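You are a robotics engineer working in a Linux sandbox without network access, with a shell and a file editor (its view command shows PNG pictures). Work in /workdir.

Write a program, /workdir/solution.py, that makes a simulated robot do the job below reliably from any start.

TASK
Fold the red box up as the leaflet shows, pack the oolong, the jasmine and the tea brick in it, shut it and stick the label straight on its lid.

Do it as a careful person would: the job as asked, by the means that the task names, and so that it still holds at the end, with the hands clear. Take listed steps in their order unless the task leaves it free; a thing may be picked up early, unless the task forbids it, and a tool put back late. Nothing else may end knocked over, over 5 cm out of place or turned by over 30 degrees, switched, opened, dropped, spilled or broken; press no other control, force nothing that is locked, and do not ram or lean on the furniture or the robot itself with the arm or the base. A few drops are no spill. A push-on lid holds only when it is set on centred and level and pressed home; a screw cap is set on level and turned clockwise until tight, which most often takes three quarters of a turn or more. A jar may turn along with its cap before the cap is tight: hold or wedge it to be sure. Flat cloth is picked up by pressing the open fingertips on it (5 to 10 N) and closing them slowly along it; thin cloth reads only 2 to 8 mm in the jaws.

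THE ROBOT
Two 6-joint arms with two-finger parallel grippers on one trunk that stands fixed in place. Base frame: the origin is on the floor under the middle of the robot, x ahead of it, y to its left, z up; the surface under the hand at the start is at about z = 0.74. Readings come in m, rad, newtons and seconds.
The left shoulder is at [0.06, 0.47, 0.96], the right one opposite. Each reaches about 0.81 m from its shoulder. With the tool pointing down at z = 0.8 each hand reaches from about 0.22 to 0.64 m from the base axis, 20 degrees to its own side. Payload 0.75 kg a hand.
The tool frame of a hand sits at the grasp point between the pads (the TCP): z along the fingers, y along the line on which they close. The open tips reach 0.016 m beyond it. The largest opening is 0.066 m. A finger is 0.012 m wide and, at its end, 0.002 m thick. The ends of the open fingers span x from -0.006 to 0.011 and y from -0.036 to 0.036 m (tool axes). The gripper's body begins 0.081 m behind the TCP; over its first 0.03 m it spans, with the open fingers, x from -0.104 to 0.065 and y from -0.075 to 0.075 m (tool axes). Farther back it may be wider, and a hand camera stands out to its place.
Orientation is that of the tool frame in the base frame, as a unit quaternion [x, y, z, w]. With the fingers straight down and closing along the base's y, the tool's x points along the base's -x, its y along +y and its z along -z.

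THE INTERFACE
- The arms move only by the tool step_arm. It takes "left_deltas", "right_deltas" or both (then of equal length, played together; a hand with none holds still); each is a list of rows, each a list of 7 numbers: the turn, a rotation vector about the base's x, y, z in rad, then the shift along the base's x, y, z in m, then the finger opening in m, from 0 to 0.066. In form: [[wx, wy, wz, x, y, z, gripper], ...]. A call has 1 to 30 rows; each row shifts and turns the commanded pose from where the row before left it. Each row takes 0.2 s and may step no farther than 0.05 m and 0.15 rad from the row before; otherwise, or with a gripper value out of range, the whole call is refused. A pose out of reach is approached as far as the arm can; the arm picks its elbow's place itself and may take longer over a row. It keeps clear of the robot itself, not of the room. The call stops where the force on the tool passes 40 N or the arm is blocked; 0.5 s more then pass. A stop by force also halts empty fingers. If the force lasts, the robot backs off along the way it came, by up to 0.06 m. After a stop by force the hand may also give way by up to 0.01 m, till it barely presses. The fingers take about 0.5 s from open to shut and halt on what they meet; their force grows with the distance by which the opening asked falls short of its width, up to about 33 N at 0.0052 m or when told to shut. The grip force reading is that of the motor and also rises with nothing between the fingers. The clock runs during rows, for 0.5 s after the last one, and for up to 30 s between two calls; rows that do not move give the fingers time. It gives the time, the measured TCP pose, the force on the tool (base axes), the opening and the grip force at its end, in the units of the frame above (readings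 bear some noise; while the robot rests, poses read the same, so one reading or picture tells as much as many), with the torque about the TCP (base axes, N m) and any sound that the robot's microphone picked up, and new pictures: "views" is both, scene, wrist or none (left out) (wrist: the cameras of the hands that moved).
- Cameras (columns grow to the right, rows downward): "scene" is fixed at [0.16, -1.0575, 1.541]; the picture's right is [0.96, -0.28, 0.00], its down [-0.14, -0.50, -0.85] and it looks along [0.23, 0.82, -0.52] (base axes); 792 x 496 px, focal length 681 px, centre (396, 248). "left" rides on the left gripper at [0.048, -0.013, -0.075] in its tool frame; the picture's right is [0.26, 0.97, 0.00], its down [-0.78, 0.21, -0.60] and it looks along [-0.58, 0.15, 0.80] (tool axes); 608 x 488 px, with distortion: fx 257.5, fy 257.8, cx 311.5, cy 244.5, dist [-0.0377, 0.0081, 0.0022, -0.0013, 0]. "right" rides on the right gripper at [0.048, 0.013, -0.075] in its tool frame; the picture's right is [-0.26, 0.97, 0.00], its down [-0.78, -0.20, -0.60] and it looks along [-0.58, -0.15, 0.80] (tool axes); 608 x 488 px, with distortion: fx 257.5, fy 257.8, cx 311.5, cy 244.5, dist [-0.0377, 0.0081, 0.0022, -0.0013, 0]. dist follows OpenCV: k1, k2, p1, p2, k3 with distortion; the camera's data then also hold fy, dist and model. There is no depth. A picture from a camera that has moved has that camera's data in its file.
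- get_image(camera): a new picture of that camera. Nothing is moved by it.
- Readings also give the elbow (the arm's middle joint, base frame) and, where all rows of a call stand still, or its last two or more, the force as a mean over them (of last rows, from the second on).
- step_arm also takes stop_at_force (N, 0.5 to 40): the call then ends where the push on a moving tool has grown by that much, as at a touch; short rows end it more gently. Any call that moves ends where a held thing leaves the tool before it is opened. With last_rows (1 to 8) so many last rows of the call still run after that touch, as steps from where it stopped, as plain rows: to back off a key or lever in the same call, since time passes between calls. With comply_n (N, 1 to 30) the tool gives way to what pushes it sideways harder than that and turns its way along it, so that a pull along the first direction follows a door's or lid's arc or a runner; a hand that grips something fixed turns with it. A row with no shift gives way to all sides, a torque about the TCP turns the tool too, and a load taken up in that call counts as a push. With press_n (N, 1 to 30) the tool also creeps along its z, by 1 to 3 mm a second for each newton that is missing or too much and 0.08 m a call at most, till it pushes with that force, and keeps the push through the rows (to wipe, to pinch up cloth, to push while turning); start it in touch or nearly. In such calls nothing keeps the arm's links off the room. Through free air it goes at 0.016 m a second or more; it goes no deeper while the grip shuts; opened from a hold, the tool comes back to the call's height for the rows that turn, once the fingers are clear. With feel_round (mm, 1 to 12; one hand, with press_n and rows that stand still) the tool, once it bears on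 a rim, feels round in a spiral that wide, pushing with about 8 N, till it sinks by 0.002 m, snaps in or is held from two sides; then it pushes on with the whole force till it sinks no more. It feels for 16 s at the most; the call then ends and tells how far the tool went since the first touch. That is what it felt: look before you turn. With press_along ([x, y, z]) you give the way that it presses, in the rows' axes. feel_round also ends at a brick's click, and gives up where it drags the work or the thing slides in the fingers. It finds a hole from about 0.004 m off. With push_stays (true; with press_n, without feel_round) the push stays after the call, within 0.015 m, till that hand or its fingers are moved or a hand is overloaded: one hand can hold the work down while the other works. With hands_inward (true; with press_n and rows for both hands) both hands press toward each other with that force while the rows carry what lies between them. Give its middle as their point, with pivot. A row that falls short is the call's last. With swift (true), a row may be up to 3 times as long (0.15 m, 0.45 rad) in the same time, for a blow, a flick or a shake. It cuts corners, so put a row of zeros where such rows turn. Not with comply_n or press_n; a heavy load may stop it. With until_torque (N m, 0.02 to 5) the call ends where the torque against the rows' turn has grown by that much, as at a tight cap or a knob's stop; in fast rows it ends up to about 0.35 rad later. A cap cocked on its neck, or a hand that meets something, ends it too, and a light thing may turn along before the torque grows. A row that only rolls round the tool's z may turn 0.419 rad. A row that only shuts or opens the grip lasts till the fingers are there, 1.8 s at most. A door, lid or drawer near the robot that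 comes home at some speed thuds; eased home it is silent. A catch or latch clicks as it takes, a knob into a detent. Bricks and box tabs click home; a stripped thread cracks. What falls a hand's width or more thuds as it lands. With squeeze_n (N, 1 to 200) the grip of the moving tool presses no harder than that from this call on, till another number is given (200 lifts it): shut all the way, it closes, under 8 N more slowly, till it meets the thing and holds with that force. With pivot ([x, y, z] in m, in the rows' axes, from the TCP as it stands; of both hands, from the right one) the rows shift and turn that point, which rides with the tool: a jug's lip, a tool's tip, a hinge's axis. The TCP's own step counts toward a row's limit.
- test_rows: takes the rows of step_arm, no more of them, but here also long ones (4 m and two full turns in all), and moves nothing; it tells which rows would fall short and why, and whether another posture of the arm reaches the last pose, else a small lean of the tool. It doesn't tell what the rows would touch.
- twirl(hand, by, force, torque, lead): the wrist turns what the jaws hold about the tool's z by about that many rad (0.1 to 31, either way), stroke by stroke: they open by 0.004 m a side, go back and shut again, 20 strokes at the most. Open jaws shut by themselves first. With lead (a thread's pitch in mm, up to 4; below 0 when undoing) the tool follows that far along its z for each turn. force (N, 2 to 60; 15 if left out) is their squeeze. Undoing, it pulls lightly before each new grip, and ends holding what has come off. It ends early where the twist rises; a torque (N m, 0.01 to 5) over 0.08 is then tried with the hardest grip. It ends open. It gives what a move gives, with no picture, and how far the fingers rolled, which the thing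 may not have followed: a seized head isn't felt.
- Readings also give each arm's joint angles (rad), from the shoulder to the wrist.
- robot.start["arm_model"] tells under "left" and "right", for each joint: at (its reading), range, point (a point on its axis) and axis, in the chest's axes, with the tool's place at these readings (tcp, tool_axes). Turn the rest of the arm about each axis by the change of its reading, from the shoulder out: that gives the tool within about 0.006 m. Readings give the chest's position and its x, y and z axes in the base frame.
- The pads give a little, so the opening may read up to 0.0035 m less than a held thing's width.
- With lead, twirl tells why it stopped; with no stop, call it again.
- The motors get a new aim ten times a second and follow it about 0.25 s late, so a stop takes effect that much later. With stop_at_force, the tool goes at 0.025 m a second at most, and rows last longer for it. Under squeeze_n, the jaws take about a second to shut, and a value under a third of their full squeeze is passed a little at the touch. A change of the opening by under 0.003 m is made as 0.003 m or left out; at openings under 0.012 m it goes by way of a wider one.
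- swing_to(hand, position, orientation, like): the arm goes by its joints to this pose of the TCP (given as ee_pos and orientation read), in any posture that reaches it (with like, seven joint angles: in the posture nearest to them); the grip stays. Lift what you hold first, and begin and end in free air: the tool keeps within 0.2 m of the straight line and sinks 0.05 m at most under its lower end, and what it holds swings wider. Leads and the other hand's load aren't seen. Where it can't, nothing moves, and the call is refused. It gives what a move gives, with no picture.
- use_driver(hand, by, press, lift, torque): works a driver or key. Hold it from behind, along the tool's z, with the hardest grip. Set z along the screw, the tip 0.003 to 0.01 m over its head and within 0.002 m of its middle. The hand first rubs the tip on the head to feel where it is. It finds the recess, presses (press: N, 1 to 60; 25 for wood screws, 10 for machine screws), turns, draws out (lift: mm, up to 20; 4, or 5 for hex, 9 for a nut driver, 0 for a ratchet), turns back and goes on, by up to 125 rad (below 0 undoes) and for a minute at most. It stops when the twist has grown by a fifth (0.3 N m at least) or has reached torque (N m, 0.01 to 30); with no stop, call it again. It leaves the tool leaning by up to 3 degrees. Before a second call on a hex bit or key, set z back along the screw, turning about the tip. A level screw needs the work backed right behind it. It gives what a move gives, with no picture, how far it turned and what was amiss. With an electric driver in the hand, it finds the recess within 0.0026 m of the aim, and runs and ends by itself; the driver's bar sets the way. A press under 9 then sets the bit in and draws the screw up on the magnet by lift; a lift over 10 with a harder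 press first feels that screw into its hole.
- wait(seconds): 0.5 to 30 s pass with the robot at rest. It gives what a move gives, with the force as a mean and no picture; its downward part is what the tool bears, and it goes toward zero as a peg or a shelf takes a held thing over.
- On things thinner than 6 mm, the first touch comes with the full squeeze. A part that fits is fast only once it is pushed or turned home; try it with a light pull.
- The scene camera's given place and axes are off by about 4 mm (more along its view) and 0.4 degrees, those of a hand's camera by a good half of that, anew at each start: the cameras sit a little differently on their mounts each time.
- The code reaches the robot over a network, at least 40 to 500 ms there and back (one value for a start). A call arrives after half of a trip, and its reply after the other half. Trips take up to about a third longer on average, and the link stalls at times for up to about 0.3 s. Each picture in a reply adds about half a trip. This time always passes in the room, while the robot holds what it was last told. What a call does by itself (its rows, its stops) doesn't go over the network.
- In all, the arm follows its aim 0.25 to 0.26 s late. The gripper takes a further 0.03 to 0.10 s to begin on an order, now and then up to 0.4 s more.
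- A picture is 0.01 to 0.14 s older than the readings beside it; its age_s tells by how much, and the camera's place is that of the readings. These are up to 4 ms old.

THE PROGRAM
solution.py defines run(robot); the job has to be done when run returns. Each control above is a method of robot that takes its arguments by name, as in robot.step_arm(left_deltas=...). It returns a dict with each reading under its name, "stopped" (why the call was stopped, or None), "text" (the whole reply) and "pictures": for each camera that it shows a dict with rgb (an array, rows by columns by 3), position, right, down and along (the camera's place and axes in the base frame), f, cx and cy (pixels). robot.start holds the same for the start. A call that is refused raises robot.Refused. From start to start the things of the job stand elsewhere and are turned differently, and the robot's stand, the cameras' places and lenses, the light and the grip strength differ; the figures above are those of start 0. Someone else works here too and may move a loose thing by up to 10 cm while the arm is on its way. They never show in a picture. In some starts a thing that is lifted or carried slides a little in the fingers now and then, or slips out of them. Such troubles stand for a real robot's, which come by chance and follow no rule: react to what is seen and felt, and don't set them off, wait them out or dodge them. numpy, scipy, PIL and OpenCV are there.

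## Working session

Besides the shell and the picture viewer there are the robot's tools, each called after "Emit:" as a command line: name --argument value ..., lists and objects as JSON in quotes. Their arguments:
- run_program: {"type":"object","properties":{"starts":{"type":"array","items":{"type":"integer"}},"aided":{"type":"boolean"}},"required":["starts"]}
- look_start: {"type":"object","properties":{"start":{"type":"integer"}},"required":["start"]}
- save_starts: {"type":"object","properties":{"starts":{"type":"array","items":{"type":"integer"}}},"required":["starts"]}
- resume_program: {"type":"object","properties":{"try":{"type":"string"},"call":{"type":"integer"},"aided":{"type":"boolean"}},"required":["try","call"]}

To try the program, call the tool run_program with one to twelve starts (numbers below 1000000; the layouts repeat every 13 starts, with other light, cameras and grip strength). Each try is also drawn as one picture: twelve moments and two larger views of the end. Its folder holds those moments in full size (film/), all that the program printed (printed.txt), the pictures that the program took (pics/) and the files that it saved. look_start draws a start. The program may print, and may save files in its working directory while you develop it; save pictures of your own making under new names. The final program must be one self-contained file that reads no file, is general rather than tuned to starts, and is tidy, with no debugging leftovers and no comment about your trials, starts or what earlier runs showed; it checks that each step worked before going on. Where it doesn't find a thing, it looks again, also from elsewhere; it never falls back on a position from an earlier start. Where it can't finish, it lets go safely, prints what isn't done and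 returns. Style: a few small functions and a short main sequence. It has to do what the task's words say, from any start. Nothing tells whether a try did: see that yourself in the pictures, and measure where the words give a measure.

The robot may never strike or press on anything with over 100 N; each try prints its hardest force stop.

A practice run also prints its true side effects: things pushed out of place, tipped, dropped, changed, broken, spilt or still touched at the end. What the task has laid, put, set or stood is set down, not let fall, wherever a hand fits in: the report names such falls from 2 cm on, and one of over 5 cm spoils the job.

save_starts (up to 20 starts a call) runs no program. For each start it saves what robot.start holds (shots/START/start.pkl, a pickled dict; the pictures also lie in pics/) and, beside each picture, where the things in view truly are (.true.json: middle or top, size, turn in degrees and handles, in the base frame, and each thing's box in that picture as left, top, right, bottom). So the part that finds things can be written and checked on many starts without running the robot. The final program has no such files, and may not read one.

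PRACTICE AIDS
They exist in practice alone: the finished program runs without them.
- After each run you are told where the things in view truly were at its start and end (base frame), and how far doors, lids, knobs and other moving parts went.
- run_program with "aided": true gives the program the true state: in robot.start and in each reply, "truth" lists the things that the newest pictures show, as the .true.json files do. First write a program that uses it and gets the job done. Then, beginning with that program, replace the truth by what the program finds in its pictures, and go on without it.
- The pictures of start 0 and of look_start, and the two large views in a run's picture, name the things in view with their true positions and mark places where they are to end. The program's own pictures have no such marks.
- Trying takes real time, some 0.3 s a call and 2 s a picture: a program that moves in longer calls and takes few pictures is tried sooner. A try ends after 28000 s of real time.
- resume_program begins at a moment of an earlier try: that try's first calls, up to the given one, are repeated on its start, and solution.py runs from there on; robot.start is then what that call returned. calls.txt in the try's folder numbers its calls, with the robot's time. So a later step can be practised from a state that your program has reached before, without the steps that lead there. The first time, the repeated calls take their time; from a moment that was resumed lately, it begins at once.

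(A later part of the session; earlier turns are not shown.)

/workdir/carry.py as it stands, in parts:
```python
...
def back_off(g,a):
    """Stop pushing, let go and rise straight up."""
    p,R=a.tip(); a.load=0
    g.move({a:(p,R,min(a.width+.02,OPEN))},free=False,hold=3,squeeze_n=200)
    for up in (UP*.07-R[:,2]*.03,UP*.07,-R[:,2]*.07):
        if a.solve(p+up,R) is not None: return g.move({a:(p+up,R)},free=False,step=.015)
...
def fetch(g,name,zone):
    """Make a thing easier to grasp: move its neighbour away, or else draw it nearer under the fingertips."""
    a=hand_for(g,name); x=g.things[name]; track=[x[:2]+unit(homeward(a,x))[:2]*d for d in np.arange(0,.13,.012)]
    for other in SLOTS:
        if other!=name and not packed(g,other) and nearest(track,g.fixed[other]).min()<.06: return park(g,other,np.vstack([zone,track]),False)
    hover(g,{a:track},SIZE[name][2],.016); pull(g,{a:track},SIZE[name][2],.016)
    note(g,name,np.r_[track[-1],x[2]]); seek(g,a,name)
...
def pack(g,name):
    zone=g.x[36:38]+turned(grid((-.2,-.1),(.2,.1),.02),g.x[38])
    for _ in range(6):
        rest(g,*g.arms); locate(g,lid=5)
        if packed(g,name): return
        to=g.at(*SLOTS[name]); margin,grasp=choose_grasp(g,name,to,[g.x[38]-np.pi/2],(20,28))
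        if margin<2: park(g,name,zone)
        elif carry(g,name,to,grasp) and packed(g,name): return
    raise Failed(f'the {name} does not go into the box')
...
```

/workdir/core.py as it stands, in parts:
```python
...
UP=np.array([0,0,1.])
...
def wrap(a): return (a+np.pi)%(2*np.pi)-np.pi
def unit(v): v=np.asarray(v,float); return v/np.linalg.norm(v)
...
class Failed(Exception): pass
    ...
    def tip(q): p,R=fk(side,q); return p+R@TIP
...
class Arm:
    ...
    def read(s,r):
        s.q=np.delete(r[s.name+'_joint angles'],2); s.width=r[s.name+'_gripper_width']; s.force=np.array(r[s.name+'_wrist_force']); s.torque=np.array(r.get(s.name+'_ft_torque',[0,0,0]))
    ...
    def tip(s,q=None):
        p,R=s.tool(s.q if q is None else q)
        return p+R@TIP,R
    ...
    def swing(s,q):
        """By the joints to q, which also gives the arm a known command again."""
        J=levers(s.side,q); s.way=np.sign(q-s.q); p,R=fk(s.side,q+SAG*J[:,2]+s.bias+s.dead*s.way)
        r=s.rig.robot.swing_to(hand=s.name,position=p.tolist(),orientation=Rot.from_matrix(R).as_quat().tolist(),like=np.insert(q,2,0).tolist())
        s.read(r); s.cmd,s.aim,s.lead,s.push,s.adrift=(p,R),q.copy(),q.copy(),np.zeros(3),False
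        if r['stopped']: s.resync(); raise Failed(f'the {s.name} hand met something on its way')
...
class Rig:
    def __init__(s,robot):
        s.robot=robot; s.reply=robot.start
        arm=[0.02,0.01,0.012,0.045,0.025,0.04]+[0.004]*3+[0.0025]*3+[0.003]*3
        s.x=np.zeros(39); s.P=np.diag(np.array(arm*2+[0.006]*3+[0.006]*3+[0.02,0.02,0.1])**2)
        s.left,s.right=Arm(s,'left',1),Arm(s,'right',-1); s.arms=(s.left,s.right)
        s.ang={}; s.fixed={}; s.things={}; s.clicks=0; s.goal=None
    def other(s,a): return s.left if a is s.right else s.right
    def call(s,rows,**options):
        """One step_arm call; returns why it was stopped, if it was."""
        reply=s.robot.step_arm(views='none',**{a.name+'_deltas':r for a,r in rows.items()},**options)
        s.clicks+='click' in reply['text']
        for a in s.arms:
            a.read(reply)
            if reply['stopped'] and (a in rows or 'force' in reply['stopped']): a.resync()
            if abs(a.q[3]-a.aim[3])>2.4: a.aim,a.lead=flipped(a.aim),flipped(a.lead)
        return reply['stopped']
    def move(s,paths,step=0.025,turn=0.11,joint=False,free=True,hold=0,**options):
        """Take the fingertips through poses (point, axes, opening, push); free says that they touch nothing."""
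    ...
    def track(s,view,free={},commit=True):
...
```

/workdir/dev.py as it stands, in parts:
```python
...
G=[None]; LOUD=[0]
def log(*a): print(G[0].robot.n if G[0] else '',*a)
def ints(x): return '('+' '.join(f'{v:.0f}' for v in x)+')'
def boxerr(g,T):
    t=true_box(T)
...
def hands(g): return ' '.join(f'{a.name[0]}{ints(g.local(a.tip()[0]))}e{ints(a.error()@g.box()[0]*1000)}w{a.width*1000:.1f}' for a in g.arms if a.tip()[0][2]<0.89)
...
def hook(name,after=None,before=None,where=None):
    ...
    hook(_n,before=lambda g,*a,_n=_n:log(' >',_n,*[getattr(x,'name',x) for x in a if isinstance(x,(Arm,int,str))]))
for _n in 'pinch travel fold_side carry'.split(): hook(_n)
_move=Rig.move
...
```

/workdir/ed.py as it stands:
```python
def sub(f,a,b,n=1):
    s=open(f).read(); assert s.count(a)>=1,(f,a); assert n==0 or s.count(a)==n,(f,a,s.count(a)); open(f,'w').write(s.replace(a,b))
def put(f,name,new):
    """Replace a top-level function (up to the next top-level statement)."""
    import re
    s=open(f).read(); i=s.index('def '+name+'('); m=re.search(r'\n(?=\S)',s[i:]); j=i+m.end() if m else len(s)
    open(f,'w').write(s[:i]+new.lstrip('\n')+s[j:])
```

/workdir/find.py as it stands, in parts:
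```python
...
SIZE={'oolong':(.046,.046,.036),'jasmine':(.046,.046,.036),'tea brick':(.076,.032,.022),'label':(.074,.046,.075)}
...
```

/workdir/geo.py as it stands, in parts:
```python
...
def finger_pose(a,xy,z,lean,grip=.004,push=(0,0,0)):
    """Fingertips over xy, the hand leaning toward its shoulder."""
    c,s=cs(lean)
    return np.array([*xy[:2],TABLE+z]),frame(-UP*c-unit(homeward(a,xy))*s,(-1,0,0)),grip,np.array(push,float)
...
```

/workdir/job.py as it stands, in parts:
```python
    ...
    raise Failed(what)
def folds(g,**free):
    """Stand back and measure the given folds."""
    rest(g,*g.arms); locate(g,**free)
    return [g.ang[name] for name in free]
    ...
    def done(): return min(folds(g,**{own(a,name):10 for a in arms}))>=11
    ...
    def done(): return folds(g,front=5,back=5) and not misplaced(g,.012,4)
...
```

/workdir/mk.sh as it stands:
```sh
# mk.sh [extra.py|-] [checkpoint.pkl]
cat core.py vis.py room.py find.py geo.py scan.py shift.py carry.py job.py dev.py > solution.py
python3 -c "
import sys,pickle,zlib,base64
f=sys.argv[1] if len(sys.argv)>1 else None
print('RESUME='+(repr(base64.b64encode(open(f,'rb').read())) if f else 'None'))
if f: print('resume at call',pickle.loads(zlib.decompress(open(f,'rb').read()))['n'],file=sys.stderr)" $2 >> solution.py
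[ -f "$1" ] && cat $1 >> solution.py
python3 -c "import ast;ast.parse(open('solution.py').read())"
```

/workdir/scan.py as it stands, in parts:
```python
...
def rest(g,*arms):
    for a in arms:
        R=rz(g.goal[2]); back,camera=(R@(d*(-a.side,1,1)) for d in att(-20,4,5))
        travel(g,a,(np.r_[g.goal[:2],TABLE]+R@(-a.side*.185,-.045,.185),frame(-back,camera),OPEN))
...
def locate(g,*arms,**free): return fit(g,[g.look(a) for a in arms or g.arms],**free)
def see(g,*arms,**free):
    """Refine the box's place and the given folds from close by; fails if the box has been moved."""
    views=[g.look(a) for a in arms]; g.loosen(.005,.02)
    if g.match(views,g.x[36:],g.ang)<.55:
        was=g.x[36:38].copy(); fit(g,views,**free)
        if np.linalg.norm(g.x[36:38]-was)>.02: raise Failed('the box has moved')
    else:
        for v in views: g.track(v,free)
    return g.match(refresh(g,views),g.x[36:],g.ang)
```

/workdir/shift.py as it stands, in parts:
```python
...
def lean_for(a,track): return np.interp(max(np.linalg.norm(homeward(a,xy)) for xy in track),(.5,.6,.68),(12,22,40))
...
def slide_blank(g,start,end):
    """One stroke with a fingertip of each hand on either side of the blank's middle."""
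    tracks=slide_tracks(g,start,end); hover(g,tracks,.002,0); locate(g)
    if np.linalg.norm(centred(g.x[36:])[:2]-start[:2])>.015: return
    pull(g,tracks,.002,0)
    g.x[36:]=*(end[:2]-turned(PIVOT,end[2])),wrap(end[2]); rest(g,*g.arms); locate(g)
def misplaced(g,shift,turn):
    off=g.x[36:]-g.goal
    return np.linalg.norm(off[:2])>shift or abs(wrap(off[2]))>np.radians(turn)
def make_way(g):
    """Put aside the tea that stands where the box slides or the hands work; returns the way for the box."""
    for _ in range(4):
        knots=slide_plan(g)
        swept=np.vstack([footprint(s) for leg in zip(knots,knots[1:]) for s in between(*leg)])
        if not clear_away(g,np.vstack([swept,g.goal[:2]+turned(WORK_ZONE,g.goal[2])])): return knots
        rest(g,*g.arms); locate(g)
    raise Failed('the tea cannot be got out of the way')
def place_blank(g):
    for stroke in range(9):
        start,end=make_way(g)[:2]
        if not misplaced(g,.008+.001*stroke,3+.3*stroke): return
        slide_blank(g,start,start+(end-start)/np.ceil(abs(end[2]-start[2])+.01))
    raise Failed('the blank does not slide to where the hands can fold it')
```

Emit:
resume_program --try "runs/063_start31" --call 37 --aided true

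```text
start 31: the program ran to its end; ended at 169 s after 100 calls; force stops 0; side effects: none; picture: runs/083_start31/film.png
truly, at the start (base frame, m): red box middle [0.554, -0.016, 0.741], turned 90.0 degrees; oolong middle [0.499, 0.287, 0.758], turned -98.0 degrees; red box inside top [0.55, -0.016, 0.743], turned 90.0 degrees; jasmine middle [0.47, 0.379, 0.758], turned -46.0 degrees; tea brick middle [0.354, 0.27, 0.751], turned 40.0 degrees; label middle [0.411, -0.364, 0.815], turned -83.0 degrees; red box tuck flap middle [0.33, -0.015, 0.741], turned to -0.0 degrees (shut 90.0, open 0.0); red box left lid wing middle [0.401, -0.116, 0.741], turned to 0.0 degrees (shut 90.0, open 0.0); red box lid middle [0.402, -0.016, 0.741], turned to -0.0 degrees (shut 90.0, open 0.0); red box right lid wing middle [0.401, 0.085, 0.741], turned to 0.0 degrees (shut 90.0, open 0.0); red box back wall middle [0.477, -0.016, 0.741], turned to -0.0 degrees (shut 90.0, open 0.0); red box left back ear middle [0.478, -0.128, 0.741], turned to 0.0 degrees (shut 90.0, open 0.0); red box right back ear middle [0.479, 0.096, 0.741], turned to 0.0 degrees (shut 90.0, open 0.0); red box left outer wall middle [0.554, -0.135, 0.741], turned to -0.0 degrees (shut 90.0, open 0.0); red box left wall top middle [0.554, -0.164, 0.741], turned to -0.0 degrees (shut 90.0, open 0.0); red box left inner wall middle [0.554, -0.192, 0.741], turned to 0.0 degrees (shut 90.0, open 0.0)
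truly, at the end (base frame, m): red box middle [0.503, 0.041, 0.742], turned 157.0 degrees; oolong middle [0.47, 0.525, 0.758], turned -103.0 degrees; red box inside top [0.501, 0.037, 0.743], turned 157.0 degrees; jasmine middle [0.514, 0.422, 0.758], turned -51.0 degrees; tea brick middle [0.352, 0.464, 0.751], turned 60.0 degrees; label middle [0.411, -0.364, 0.815], turned -83.0 degrees; red box right lid wing middle [0.351, -0.061, 0.742], turned to 0.4 degrees (shut 90.0, open 0.0); red box tuck flap middle [0.416, -0.165, 0.742], turned to 0.2 degrees (shut 90.0, open 0.0); red box right inner wall middle [0.341, 0.109, 0.742], turned to 0.0 degrees (shut 90.0, open 0.0); red box right front ear middle [0.429, 0.154, 0.742], turned to 0.1 degrees (shut 90.0, open 0.0); red box right wall top middle [0.367, 0.098, 0.742], turned to 0.1 degrees (shut 90.0, open 0.0); red box right outer wall middle [0.393, 0.087, 0.742], turned to 0.0 degrees (shut 90.0, open 0.0); red box lid middle [0.444, -0.099, 0.741], turned to 0.0 degrees (shut 90.0, open 0.0); red box right back ear middle [0.37, 0.015, 0.742], turned to 0.3 degrees (shut 90.0, open 0.0); red box back wall middle [0.473, -0.03, 0.742], turned to -0.0 degrees (shut 90.0, open 0.0); red box front wall middle [0.533, 0.112, 0.742], turned to 0.2 degrees (shut 90.0, open 0.0)
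truly, parts that move: red box tuck flap turns from 90 (shut) to 0 (open) degrees: -0 at the start, -0 to 0.2 on the way, 0.2 at the end; red box left lid wing turns from 90 (shut) to 0 (open) degrees: 0 at the start, 0 to 0.2 on the way, 0.2 at the end; red box lid turns from 90 (shut) to 0 (open) degrees: -0 at the start, -0 to -0 on the way, 0 at the end; red box right lid wing turns from 90 (shut) to 0 (open) degrees: 0 at the start, 0 to 0.4 on the way, 0.4 at the end; red box back wall turns from 90 (shut) to 0 (open) degrees: -0 at the start, -0 to 0.1 on the way, -0 at the end; red box left back ear turns from 90 (shut) to 0 (open) degrees: 0 at the start, 0 to 0.2 on the way, 0.2 at the end; red box right back ear turns from 90 (shut) to 0 (open) degrees: 0 at the start, 0 to 0.3 on the way, 0.3 at the end; red box left outer wall turns from 90 (shut) to 0 (open) degrees: -0 at the start, -0 to 0.1 on the way, 0 at the end
8 -51 0)
62  grasp oolong (470 530) 30 (320 315 0)
64   look oolong 1 (497 293 0) (-2 6 758 -98 0)
74   look oolong 3 (468 532 360) (-2 7 758 -103 0)
78   fit 0.94 box(554 -16 90) err(2 3 -0)
78  slide (516 -13 90) (489 -2 134)
82   fit 0.98 box(554 -16 90) err(-0 5 -0)
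84 over (554 -16 90) l F(-1 0 3) e(-0 -0 1) z12.4 q4=37 r F(1 2 4) e(-2 -2 -2) z9.0 q4=32
86 down (555 -16 90) l F(-2 0 13) e(-0 0 4) z6.7 q4=36 r F(-8 -8 15) e(-1 -2 2) z5.3 q4=31
88 slide (554 -10 98) l F(13 -6 2) e(-0 -1 4) z7.0 q4=33 r F(3 8 4) e(5 -5 3) z5.8 q4=31
90 slide (548 -4 105) l F(11 -6 4) e(-1 -3 5) z7.8 q4=31 r F(4 7 2) e(5 -5 4) z6.6 q4=31
92 slide (540 2 110) l F(12 -4 4) e(-1 -3 4) z7.3 q4=28 r F(-10 -8 12) e(7 -7 3) z6.0 q4=31
94 slide (534 8 117) l F(9 -2 5) e(-1 -3 4) z7.4 q4=28 r F(-10 -8 12) e(5 -5 3) z6.4 q4=32
96 slide (527 15 124) l F(9 -4 4) e(-1 -4 5) z8.2 q4=26 r F(-9 -8 10) e(6 -5 4) z6.8 q4=33
98 slide (522 19 128) l F(10 -3 4) e(-2 -4 5) z7.7 q4=26 r F(-10 -7 12) e(6 -5 3) z6.0 q4=33
100 unload (522 19 129) l F(-3 2 -1) e(3 -4 7) z10.9 q4=26 r F(-2 -1 -1) e(2 3 6) z9.6 q4=34
102 up (522 19 129) l F(-1 1 -5) e(-1 3 -4) z58.4 q4=34 r F(0 -0 -6) e(0 1 -5) z57.4 q4=41
106   fit 0.94 box(522 19 129) err(2 3 -0)
106  slide (492 -3 129) (464 8 174)
110   fit 0.98 box(522 19 129) err(-0 5 -0)
112 over (522 19 129) l F(-4 2 4) e(1 1 -2) z9.3 q4=37 r F(1 2 3) e(1 -1 -0) z10.9 q4=29
114 down (522 19 129) l F(0 0 11) e(3 1 4) z7.3 q4=36 r F(-6 -6 18) e(1 -2 3) z5.5 q4=28
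116 slide (521 20 134) l F(13 -6 2) e(1 -2 4) z7.0 q4=33 r F(-12 -5 12) e(4 -2 4) z6.7 q4=28
118 slide (519 22 139) l F(10 -7 2) e(-1 -3 4) z7.2 q4=30 r F(-10 -3 10) e(4 -4 3) z5.8 q4=29
120 slide (516 26 143) l F(11 -6 2) e(-1 -4 4) z7.3 q4=29 r F(-11 -5 10) e(2 -5 2) z5.3 q4=30
122 slide (512 32 149) l F(11 -5 2) e(-1 -3 5) z7.8 q4=26 r F(-11 -8 10) e(3 -3 3) z5.9 q4=31
124 slide (507 38 154) l F(10 -5 2) e(-0 -3 5) z7.8 q4=25 r F(-11 -7 10) e(2 -3 3) z6.4 q4=32
126 slide (504 42 157) l F(9 -4 3) e(0 -4 5) z8.0 q4=24 r F(-11 -9 10) e(1 -3 4) z6.7 q4=33
128 unload (503 42 157) l F(-3 4 -2) e(3 -3 7) z11.2 q4=25 r F(10 9 -3) e(0 -0 3) z7.3 q4=33
130 up (503 41 157) l F(-1 2 -4) e(1 3 -3) z59.3 q4=34 r F(-0 -0 -6) e(-2 -2 -4) z57.6 q4=40
134   fit 0.94 box(503 41 157) err(1 4 0)
134 DONE
137 END back=-0 bearR=0 fearR=0 front=0 innerR=0 lid=0 outerR=0 topR=0 tuck=0 wingR=0 box(503 41 157) err(1 4 0)
137 END oolon(219 -433 18 100 0) jasmi(139 -355 18 152 0) tea b(304 -330 11 -97 0) label(-74 409 75 120 0)
```

```bash
cd /workdir && cat > /tmp/p.py <<'EOF'
exec(open('ed.py').read())
put('shift.py','pull','''
def pull(g,tracks,z,grip,push):
    """Press the fingertips on something of height z and take it along, each hand on its own track."""
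    def pose(a,xy,lift,force=(0,0,0)): return finger_pose(a,xy,z+lift,lean_for(a,tracks[a]),grip,force)
    g.move({a:pose(a,track[0],.011) for a,track in tracks.items()},step=.015)
    g.move({a:pose(a,track[0],.003,-UP*push) for a,track in tracks.items()},free=False,hold=1)
    g.move({a:[pose(a,q,.003,push*np.r_[.35*unit(q-p+1e-9),-1]) for p,q in zip(track,track[1:])] for a,track in tracks.items()},free=False,hold=1)
    ends={a:a.tip()[0] for a in tracks}
    g.move({a:[pose(a,p,lift) for lift in (.005,.06)] for a,p in ends.items()},free=False,step=.012)
''')
sub('shift.py',"pull(g,tracks,.002,0)","pull(g,tracks,.002,0,8)")
sub('carry.py',"pull(g,{a:track},SIZE[name][2],.016)","pull(g,{a:track},SIZE[name][2],.016,5)")
EOF
python3 /tmp/p.py; cat > e.py <<'EOF'
hook('pull',before=lambda *a:LOUD.__setitem__(0,1),after=lambda *a:LOUD.__setitem__(0,0))
LAST=2
EOF
sh mk.sh e.py runs/083_start31/ck_parked.pkl
```

```text
resume at call 78
```

Emit:
resume_program --try "runs/083_start31" --call 78 --aided true

```text
start 31: the program ran to its end; ended at 239 s after 75 calls; force stops 0; side effects: none; picture: runs/084_start31/film.png
truly, at the start (base frame, m): red box middle [0.554, -0.016, 0.741], turned 90.0 degrees; oolong middle [0.499, 0.287, 0.758], turned -98.0 degrees; red box inside top [0.55, -0.016, 0.743], turned 90.0 degrees; jasmine middle [0.47, 0.379, 0.758], turned -46.0 degrees; tea brick middle [0.354, 0.27, 0.751], turned 40.0 degrees; label middle [0.411, -0.364, 0.815], turned -83.0 degrees; red box tuck flap middle [0.33, -0.015, 0.741], turned to -0.0 degrees (shut 90.0, open 0.0); red box left lid wing middle [0.401, -0.116, 0.741], turned to 0.0 degrees (shut 90.0, open 0.0); red box lid middle [0.402, -0.016, 0.741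], turned to -0.0 degrees (shut 90.0, open 0.0); red box right lid wing middle [0.401, 0.085, 0.741], turned to 0.0 degrees (shut 90.0, open 0.0); red box back wall middle [0.477, -0.016, 0.741], turned to -0.0 degrees (shut 90.0, open 0.0); red box left back ear middle [0.478, -0.128, 0.741], turned to 0.0 degrees (shut 90.0, open 0.0); red box right back ear middle [0.479, 0.096, 0.741], turned to 0.0 degrees (shut 90.0, open 0.0); red box left outer wall middle [0.554, -0.135, 0.741], turned to -0.0 degrees (shut 90.0, open 0.0); red box left wall top middle [0.554, -0.164, 0.741], turned to -0.0 degrees (shut 90.0, open 0.0); red box left inner wall middle [0.554, -0.192, 0.741], turned to 0.0 degrees (shut 90.0, open 0.0)
truly, at the end (base frame, m): red box middle [0.368, 0.023, 0.742], turned -92.0 degrees; oolong middle [0.47, 0.525, 0.758], turned -103.0 degrees; red box inside top [0.372, 0.023, 0.743], turned -92.0 degrees; jasmine middle [0.514, 0.422, 0.758], turned -51.0 degrees; tea brick middle [0.352, 0.464, 0.751], turned 60.0 degrees; label middle [0.411, -0.364, 0.815], turned -83.0 degrees; red box left inner wall middle [0.376, 0.199, 0.742], turned to 0.0 degrees (shut 90.0, open 0.0); red box left wall top middle [0.375, 0.171, 0.742], turned to 0.2 degrees (shut 90.0, open 0.0); red box right inner wall middle [0.361, -0.153, 0.742], turned to 0.1 degrees (shut 90.0, open 0.0); red box right wall top middle [0.362, -0.125, 0.742], turned to 0.3 degrees (shut 90.0, open 0.0); red box right front ear middle [0.288, -0.086, 0.742], turned to 0.5 degrees (shut 90.0, open 0.0); red box left outer wall middle [0.373, 0.142, 0.742], turned to -0.0 degrees (shut 90.0, open 0.0); red box right outer wall middle [0.363, -0.096, 0.742], turned to 0.1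 degrees (shut 90.0, open 0.0); red box left front ear middle [0.298, 0.138, 0.742], turned to 0.4 degrees (shut 90.0, open 0.0); red box left back ear middle [0.449, 0.132, 0.742], turned to 0.9 degrees (shut 90.0, open 0.0); red box right back ear middle [0.439, -0.092, 0.742], turned to 0.0 degrees (shut 90.0, open 0.0)
truly, parts that move: red box tuck flap turns from 90 (shut) to 0 (open) degrees: -0 at the start, -0 to 0.6 on the way, 0.6 at the end; red box left lid wing turns from 90 (shut) to 0 (open) degrees: 0 at the start, 0 to 0.6 on the way, 0.6 at the end; red box lid turns from 90 (shut) to 0 (open) degrees: -0 at the start, -0 to 0.1 on the way, 0 at the end; red box right lid wing turns from 90 (shut) to 0 (open) degrees: 0 at the start, 0 to 1.1 on the way, 1.1 at the end; red box back wall turns from 90 (shut) to 0 (open) degrees: -0 at the start, -0.2 to 0.1 on the way, -0 at the end; red box left back ear turns from 90 (shut) to 0 (open) degrees: 0 at the start, 0 to 0.9 on the way, 0.9 at the end; red box right back ear turns from 90 (shut) to 0 (open) degrees: 0 at the start, -0.1 to 1 on the way, 0 at the end; red box left outer wall turns from 90 (shut) to 0 (open) degrees: -0 at the start, -0 to 0.2 on the way, -0 at the end
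 l(126 50 7)e(5 7 2)w0.0 r(-68 104 6)e(-5 2 1)w0.0
98      l F(1 -1 -6) g25.1 r F(-0 0 -6) g25.7 l(131 47 57)e(5 -2 -5)w0.0 r(-68 109 58)e(-0 4 -4)w0.0
102   fit 0.95 box(487 42 165) err(1 4 1)
102  slide (478 8 166) (443 19 216)
106   fit 0.98 box(487 42 165) err(-0 5 0)
107      l F(1 -1 3) g25.5 r F(-2 -1 4) g24.6 l(-14 -72 13)e(-3 -2 0)w0.0 r(24 140 12)e(-1 2 -1)w0.0
108      l F(3 -2 15) g25.7 r F(2 5 15) g24.4 l(-12 -73 7)e(-1 -4 2)w0.0 r(25 141 5)e(1 3 0)w0.0
109      l F(-10 -1 8) g25.9 r F(8 13 13) g24.4 l(117 -36 7)e(3 2 2)w0.0 r(-25 123 6)e(-2 2 1)w0.0
110      l F(-0 -1 -6) g25.3 r F(-0 0 -5) g24.5 l(120 -38 57)e(3 -1 -5)w0.0 r(-24 124 57)e(1 1 -5)w0.0
114   fit 0.94 box(449 59 -161) err(1 4 0)
114  slide (464 25 -161) (436 28 -127)
118   fit 0.98 box(449 59 -161) err(-1 5 0)
119      l F(-1 2 3) g25.9 r F(-1 -1 4) g22.8 l(-62 -28 17)e(-4 4 4)w0.0 r(55 122 14)e(-0 0 1)w0.0
120      l F(-3 3 15) g24.4 r F(2 1 14) g23.2 l(-60 -34 7)e(-2 -2 2)w0.0 r(57 123 6)e(2 2 1)w0.0
121      l F(-7 13 5) g25.2 r F(11 4 12) g23.9 l(30 -58 7)e(13 6 2)w0.0 r(28 130 6)e(0 3 1)w0.0
122      l F(1 -1 -6) g25.0 r F(-0 -0 -7) g23.2 l(33 -63 55)e(3 -5 -7)w0.0 r(29 131 58)e(2 1 -4)w0.0
126   fit 0.94 box(423 60 -138) err(1 4 -0)
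126  slide (450 34 -138) (408 31 -94)
130   fit 0.98 box(423 60 -138) err(-1 5 -0)
131      l F(-0 1 4) g26.2 r F(-2 0 4) g23.8 l(-76 -1 12)e(-1 2 -1)w0.0 r(74 87 13)e(0 2 -0)w0.0
132      l F(0 3 13) g26.2 r F(8 1 16) g23.5 l(-77 -5 6)e(-2 -2 1)w0.0 r(76 87 6)e(2 2 1)w0.0
133      l F(-7 8 9) g25.5 r F(14 4 12) g23.8 l(16 -70 7)e(5 -2 2)w0.0 r(58 104 6)e(1 4 1)w0.0
134      l F(0 -1 -5) g26.3 r F(0 -0 -7) g24.1 l(15 -74 57)e(-1 -4 -5)w0.0 r(60 104 58)e(2 -0 -4)w0.0
138   fit 0.95 box(386 44 -107) err(1 4 0)
138  slide (425 37 -107) (408 31 -94)
142   fit 0.98 box(386 44 -107) err(-1 5 0)
143      l F(1 1 3) g24.3 r F(-0 -0 2) g24.5 l(-110 29 13)e(0 3 0)w0.0 r(110 76 14)e(-1 2 1)w0.0
144      l F(1 3 14) g24.2 r F(-1 1 15) g23.6 l(-112 25 6)e(-2 -1 1)w0.0 r(114 75 5)e(3 1 -0)w0.0
145      l F(2 13 7) g23.9 r F(7 -9 14) g24.0 l(-87 -19 6)e(6 -7 1)w0.0 r(119 91 6)e(7 8 1)w0.0
146      l F(-0 -0 -6) g24.0 r F(-5 3 -6) g24.2 l(-89 -20 58)e(-2 -1 -4)w0.0 r(121 90 59)e(2 -1 -3)w0.0
150   fit 0.95 box(368 23 -92) err(1 4 -0)
150 DONE
153 END bearL=1 bearR=0 fearL=0 fearR=0 innerL=0 innerR=0 outerL=-0 outerR=0 topL=0 topR=0 box(368 23 -92) err(1 4 -0)
153 END oolon(-505 84 18 -11 0) jasmi(-404 132 18 41 0) tea b(-440 -31 11 152 0) label(385 56 75 9 0)
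```

```bash
cd /workdir && grep -v "^.* END\|fit 0.9[6-9]" runs/084_start31/printed.txt | cut -c1-130 | head -40
```

```text
78 STEP 1 placing the blank
78  slide (516 -13 90) (489 -2 134)
83      l F(-2 -2 3) g23.3 r F(1 -1 3) g24.3 l(109 33 15)e(-0 -1 2)w0.0 r(-67 118 12)e(-3 0 -1)w0.0
84      l F(2 3 13) g22.5 r F(-7 8 16) g24.1 l(112 35 7)e(3 0 2)w0.0 r(-68 119 5)e(-4 1 0)w0.0
85      l F(-5 -12 5) g22.8 r F(-7 11 14) g24.2 l(85 148 7)e(-6 9 2)w0.0 r(-100 71 6)e(-9 -8 1)w0.0
86      l F(0 1 -6) g23.1 r F(-0 -0 -5) g24.2 l(87 149 57)e(2 1 -5)w0.0 r(-99 71 58)e(1 1 -4)w0.0
90   fit 0.94 box(519 18 132) err(1 4 0)
90  slide (491 -5 132) (463 7 177)
95      l F(-3 -1 4) g24.2 r F(1 -2 5) g25.5 l(57 -37 14)e(-3 -2 1)w0.0 r(-29 136 14)e(0 -1 1)w0.0
96      l F(-11 -3 14) g24.9 r F(1 -4 16) g25.5 l(62 -37 6)e(1 -2 1)w0.0 r(-30 139 6)e(-1 2 1)w0.0
97      l F(-10 -5 5) g24.7 r F(2 14 13) g26.0 l(126 50 7)e(5 7 2)w0.0 r(-68 104 6)e(-5 2 1)w0.0
98      l F(1 -1 -6) g25.1 r F(-0 0 -6) g25.7 l(131 47 57)e(5 -2 -5)w0.0 r(-68 109 58)e(-0 4 -4)w0.0
102   fit 0.95 box(487 42 165) err(1 4 1)
102  slide (478 8 166) (443 19 216)
107      l F(1 -1 3) g25.5 r F(-2 -1 4) g24.6 l(-14 -72 13)e(-3 -2 0)w0.0 r(24 140 12)e(-1 2 -1)w0.0
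108      l F(3 -2 15) g25.7 r F(2 5 15) g24.4 l(-12 -73 7)e(-1 -4 2)w0.0 r(25 141 5)e(1 3 0)w0.0
109      l F(-10 -1 8) g25.9 r F(8 13 13) g24.4 l(117 -36 7)e(3 2 2)w0.0 r(-25 123 6)e(-2 2 1)w0.0
110      l F(-0 -1 -6) g25.3 r F(-0 0 -5) g24.5 l(120 -38 57)e(3 -1 -5)w0.0 r(-24 124 57)e(1 1 -5)w0.0
114   fit 0.94 box(449 59 -161) err(1 4 0)
114  slide (464 25 -161) (436 28 -127)
119      l F(-1 2 3) g25.9 r F(-1 -1 4) g22.8 l(-62 -28 17)e(-4 4 4)w0.0 r(55 122 14)e(-0 0 1)w0.0
120      l F(-3 3 15) g24.4 r F(2 1 14) g23.2 l(-60 -34 7)e(-2 -2 2)w0.0 r(57 123 6)e(2 2 1)w0.0
121      l F(-7 13 5) g25.2 r F(11 4 12) g23.9 l(30 -58 7)e(13 6 2)w0.0 r(28 130 6)e(0 3 1)w0.0
122      l F(1 -1 -6) g25.0 r F(-0 -0 -7) g23.2 l(33 -63 55)e(3 -5 -7)w0.0 r(29 131 58)e(2 1 -4)w0.0
126   fit 0.94 box(423 60 -138) err(1 4 -0)
126  slide (450 34 -138) (408 31 -94)
131      l F(-0 1 4) g26.2 r F(-2 0 4) g23.8 l(-76 -1 12)e(-1 2 -1)w0.0 r(74 87 13)e(0 2 -0)w0.0
132      l F(0 3 13) g26.2 r F(8 1 16) g23.5 l(-77 -5 6)e(-2 -2 1)w0.0 r(76 87 6)e(2 2 1)w0.0
133      l F(-7 8 9) g25.5 r F(14 4 12) g23.8 l(16 -70 7)e(5 -2 2)w0.0 r(58 104 6)e(1 4 1)w0.0
134      l F(0 -1 -5) g26.3 r F(0 -0 -7) g24.1 l(15 -74 57)e(-1 -4 -5)w0.0 r(60 104 58)e(2 -0 -4)w0.0
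138   fit 0.95 box(386 44 -107) err(1 4 0)
138  slide (425 37 -107) (408 31 -94)
143      l F(1 1 3) g24.3 r F(-0 -0 2) g24.5 l(-110 29 13)e(0 3 0)w0.0 r(110 76 14)e(-1 2 1)w0.0
144      l F(1 3 14) g24.2 r F(-1 1 15) g23.6 l(-112 25 6)e(-2 -1 1)w0.0 r(114 75 5)e(3 1 -0)w0.0
145      l F(2 13 7) g23.9 r F(7 -9 14) g24.0 l(-87 -19 6)e(6 -7 1)w0.0 r(119 91 6)e(7 8 1)w0.0
146      l F(-0 -0 -6) g24.0 r F(-5 3 -6) g24.2 l(-89 -20 58)e(-2 -1 -4)w0.0 r(121 90 59)e(2 -1 -3)w0.0
150   fit 0.95 box(368 23 -92) err(1 4 -0)
150 DONE
```

```bash
cd /workdir && cat > /tmp/p.py <<'EOF'
exec(open('ed.py').read())
put('shift.py','place_blank','''
def place_blank(g):
    for stroke in range(14):
        start,end=make_way(g)[:2]
        if not misplaced(g,.008+.0007*stroke,3+.2*stroke): return
        attempt(g,lambda:slide_blank(g,start,start+(end-start)/np.ceil(abs(end[2]-start[2])+.01))); stand_back(g)
    raise Failed('the blank does not slide to where the hands can fold it')
''')
sub('shift.py',"wrap(end[2]); rest(g,*g.arms); locate(g)","wrap(end[2])")
sub('shift.py',"        rest(g,*g.arms); locate(g)\n","        stand_back(g)\n")
sub('scan.py',"def see(g,","""def stand_back(g,**free):
    \"\"\"Take both hands away, find the box anew and measure the given folds.\"\"\"
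    rest(g,*g.arms); locate(g,**free)
    return [g.ang[name] for name in free]
def see(g,""")
put('job.py','folds','')
put('job.py','insist','''
def attempt(g,action):
    """Do something; if it goes wrong, let go with both hands."""
    try: action()
    except Failed:
        for a in g.arms: back_off(g,a)
def insist(g,what,action,done,tries=3):
    """Try an action until done says that it has worked."""
    for _ in range(tries):
        attempt(g,action)
        if done(): return
    raise Failed(what)
''')
sub('job.py','folds(g,','stand_back(g,',0)
sub('carry.py',"rest(g,*g.arms); locate(g,lid=5)","stand_back(g,lid=5)",2)
sub('core.py',"""        r=s.rig.robot.swing_to(hand=s.name,position=p.tolist(),orientation=Rot.from_matrix(R).as_quat().tolist(),like=np.insert(q,2,0).tolist())
""","""        try: r=s.rig.robot.swing_to(hand=s.name,position=p.tolist(),orientation=Rot.from_matrix(R).as_quat().tolist(),like=np.insert(q,2,0).tolist())
        except s.rig.robot.Refused as refusal: raise Failed(refusal)
""")
sub('core.py',"        s.clicks+='click' in reply['text']\n","")
sub('core.py',"s.clicks=0; ","")
sub('dev.py',"def log(*a): print(G[0].robot.n if G[0] else '',*a)","""def log(*a):
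    print(G[0].robot.n if G[0] else '',*a,file=open('log.txt','a'))
    if any(k in str(a[0]) for k in ('FAILED','GAVE','DONE')): print(G[0].robot.n,' '.join(map(str,a))[:150])""")
sub('dev.py',"for _n in 'pinch travel fold_side carry'.split(): hook(_n)","for _n in 'pinch travel fold_side carry see'.split(): hook(_n)")
EOF
python3 /tmp/p.py; sh mk.sh
```

```text
(no output)
```

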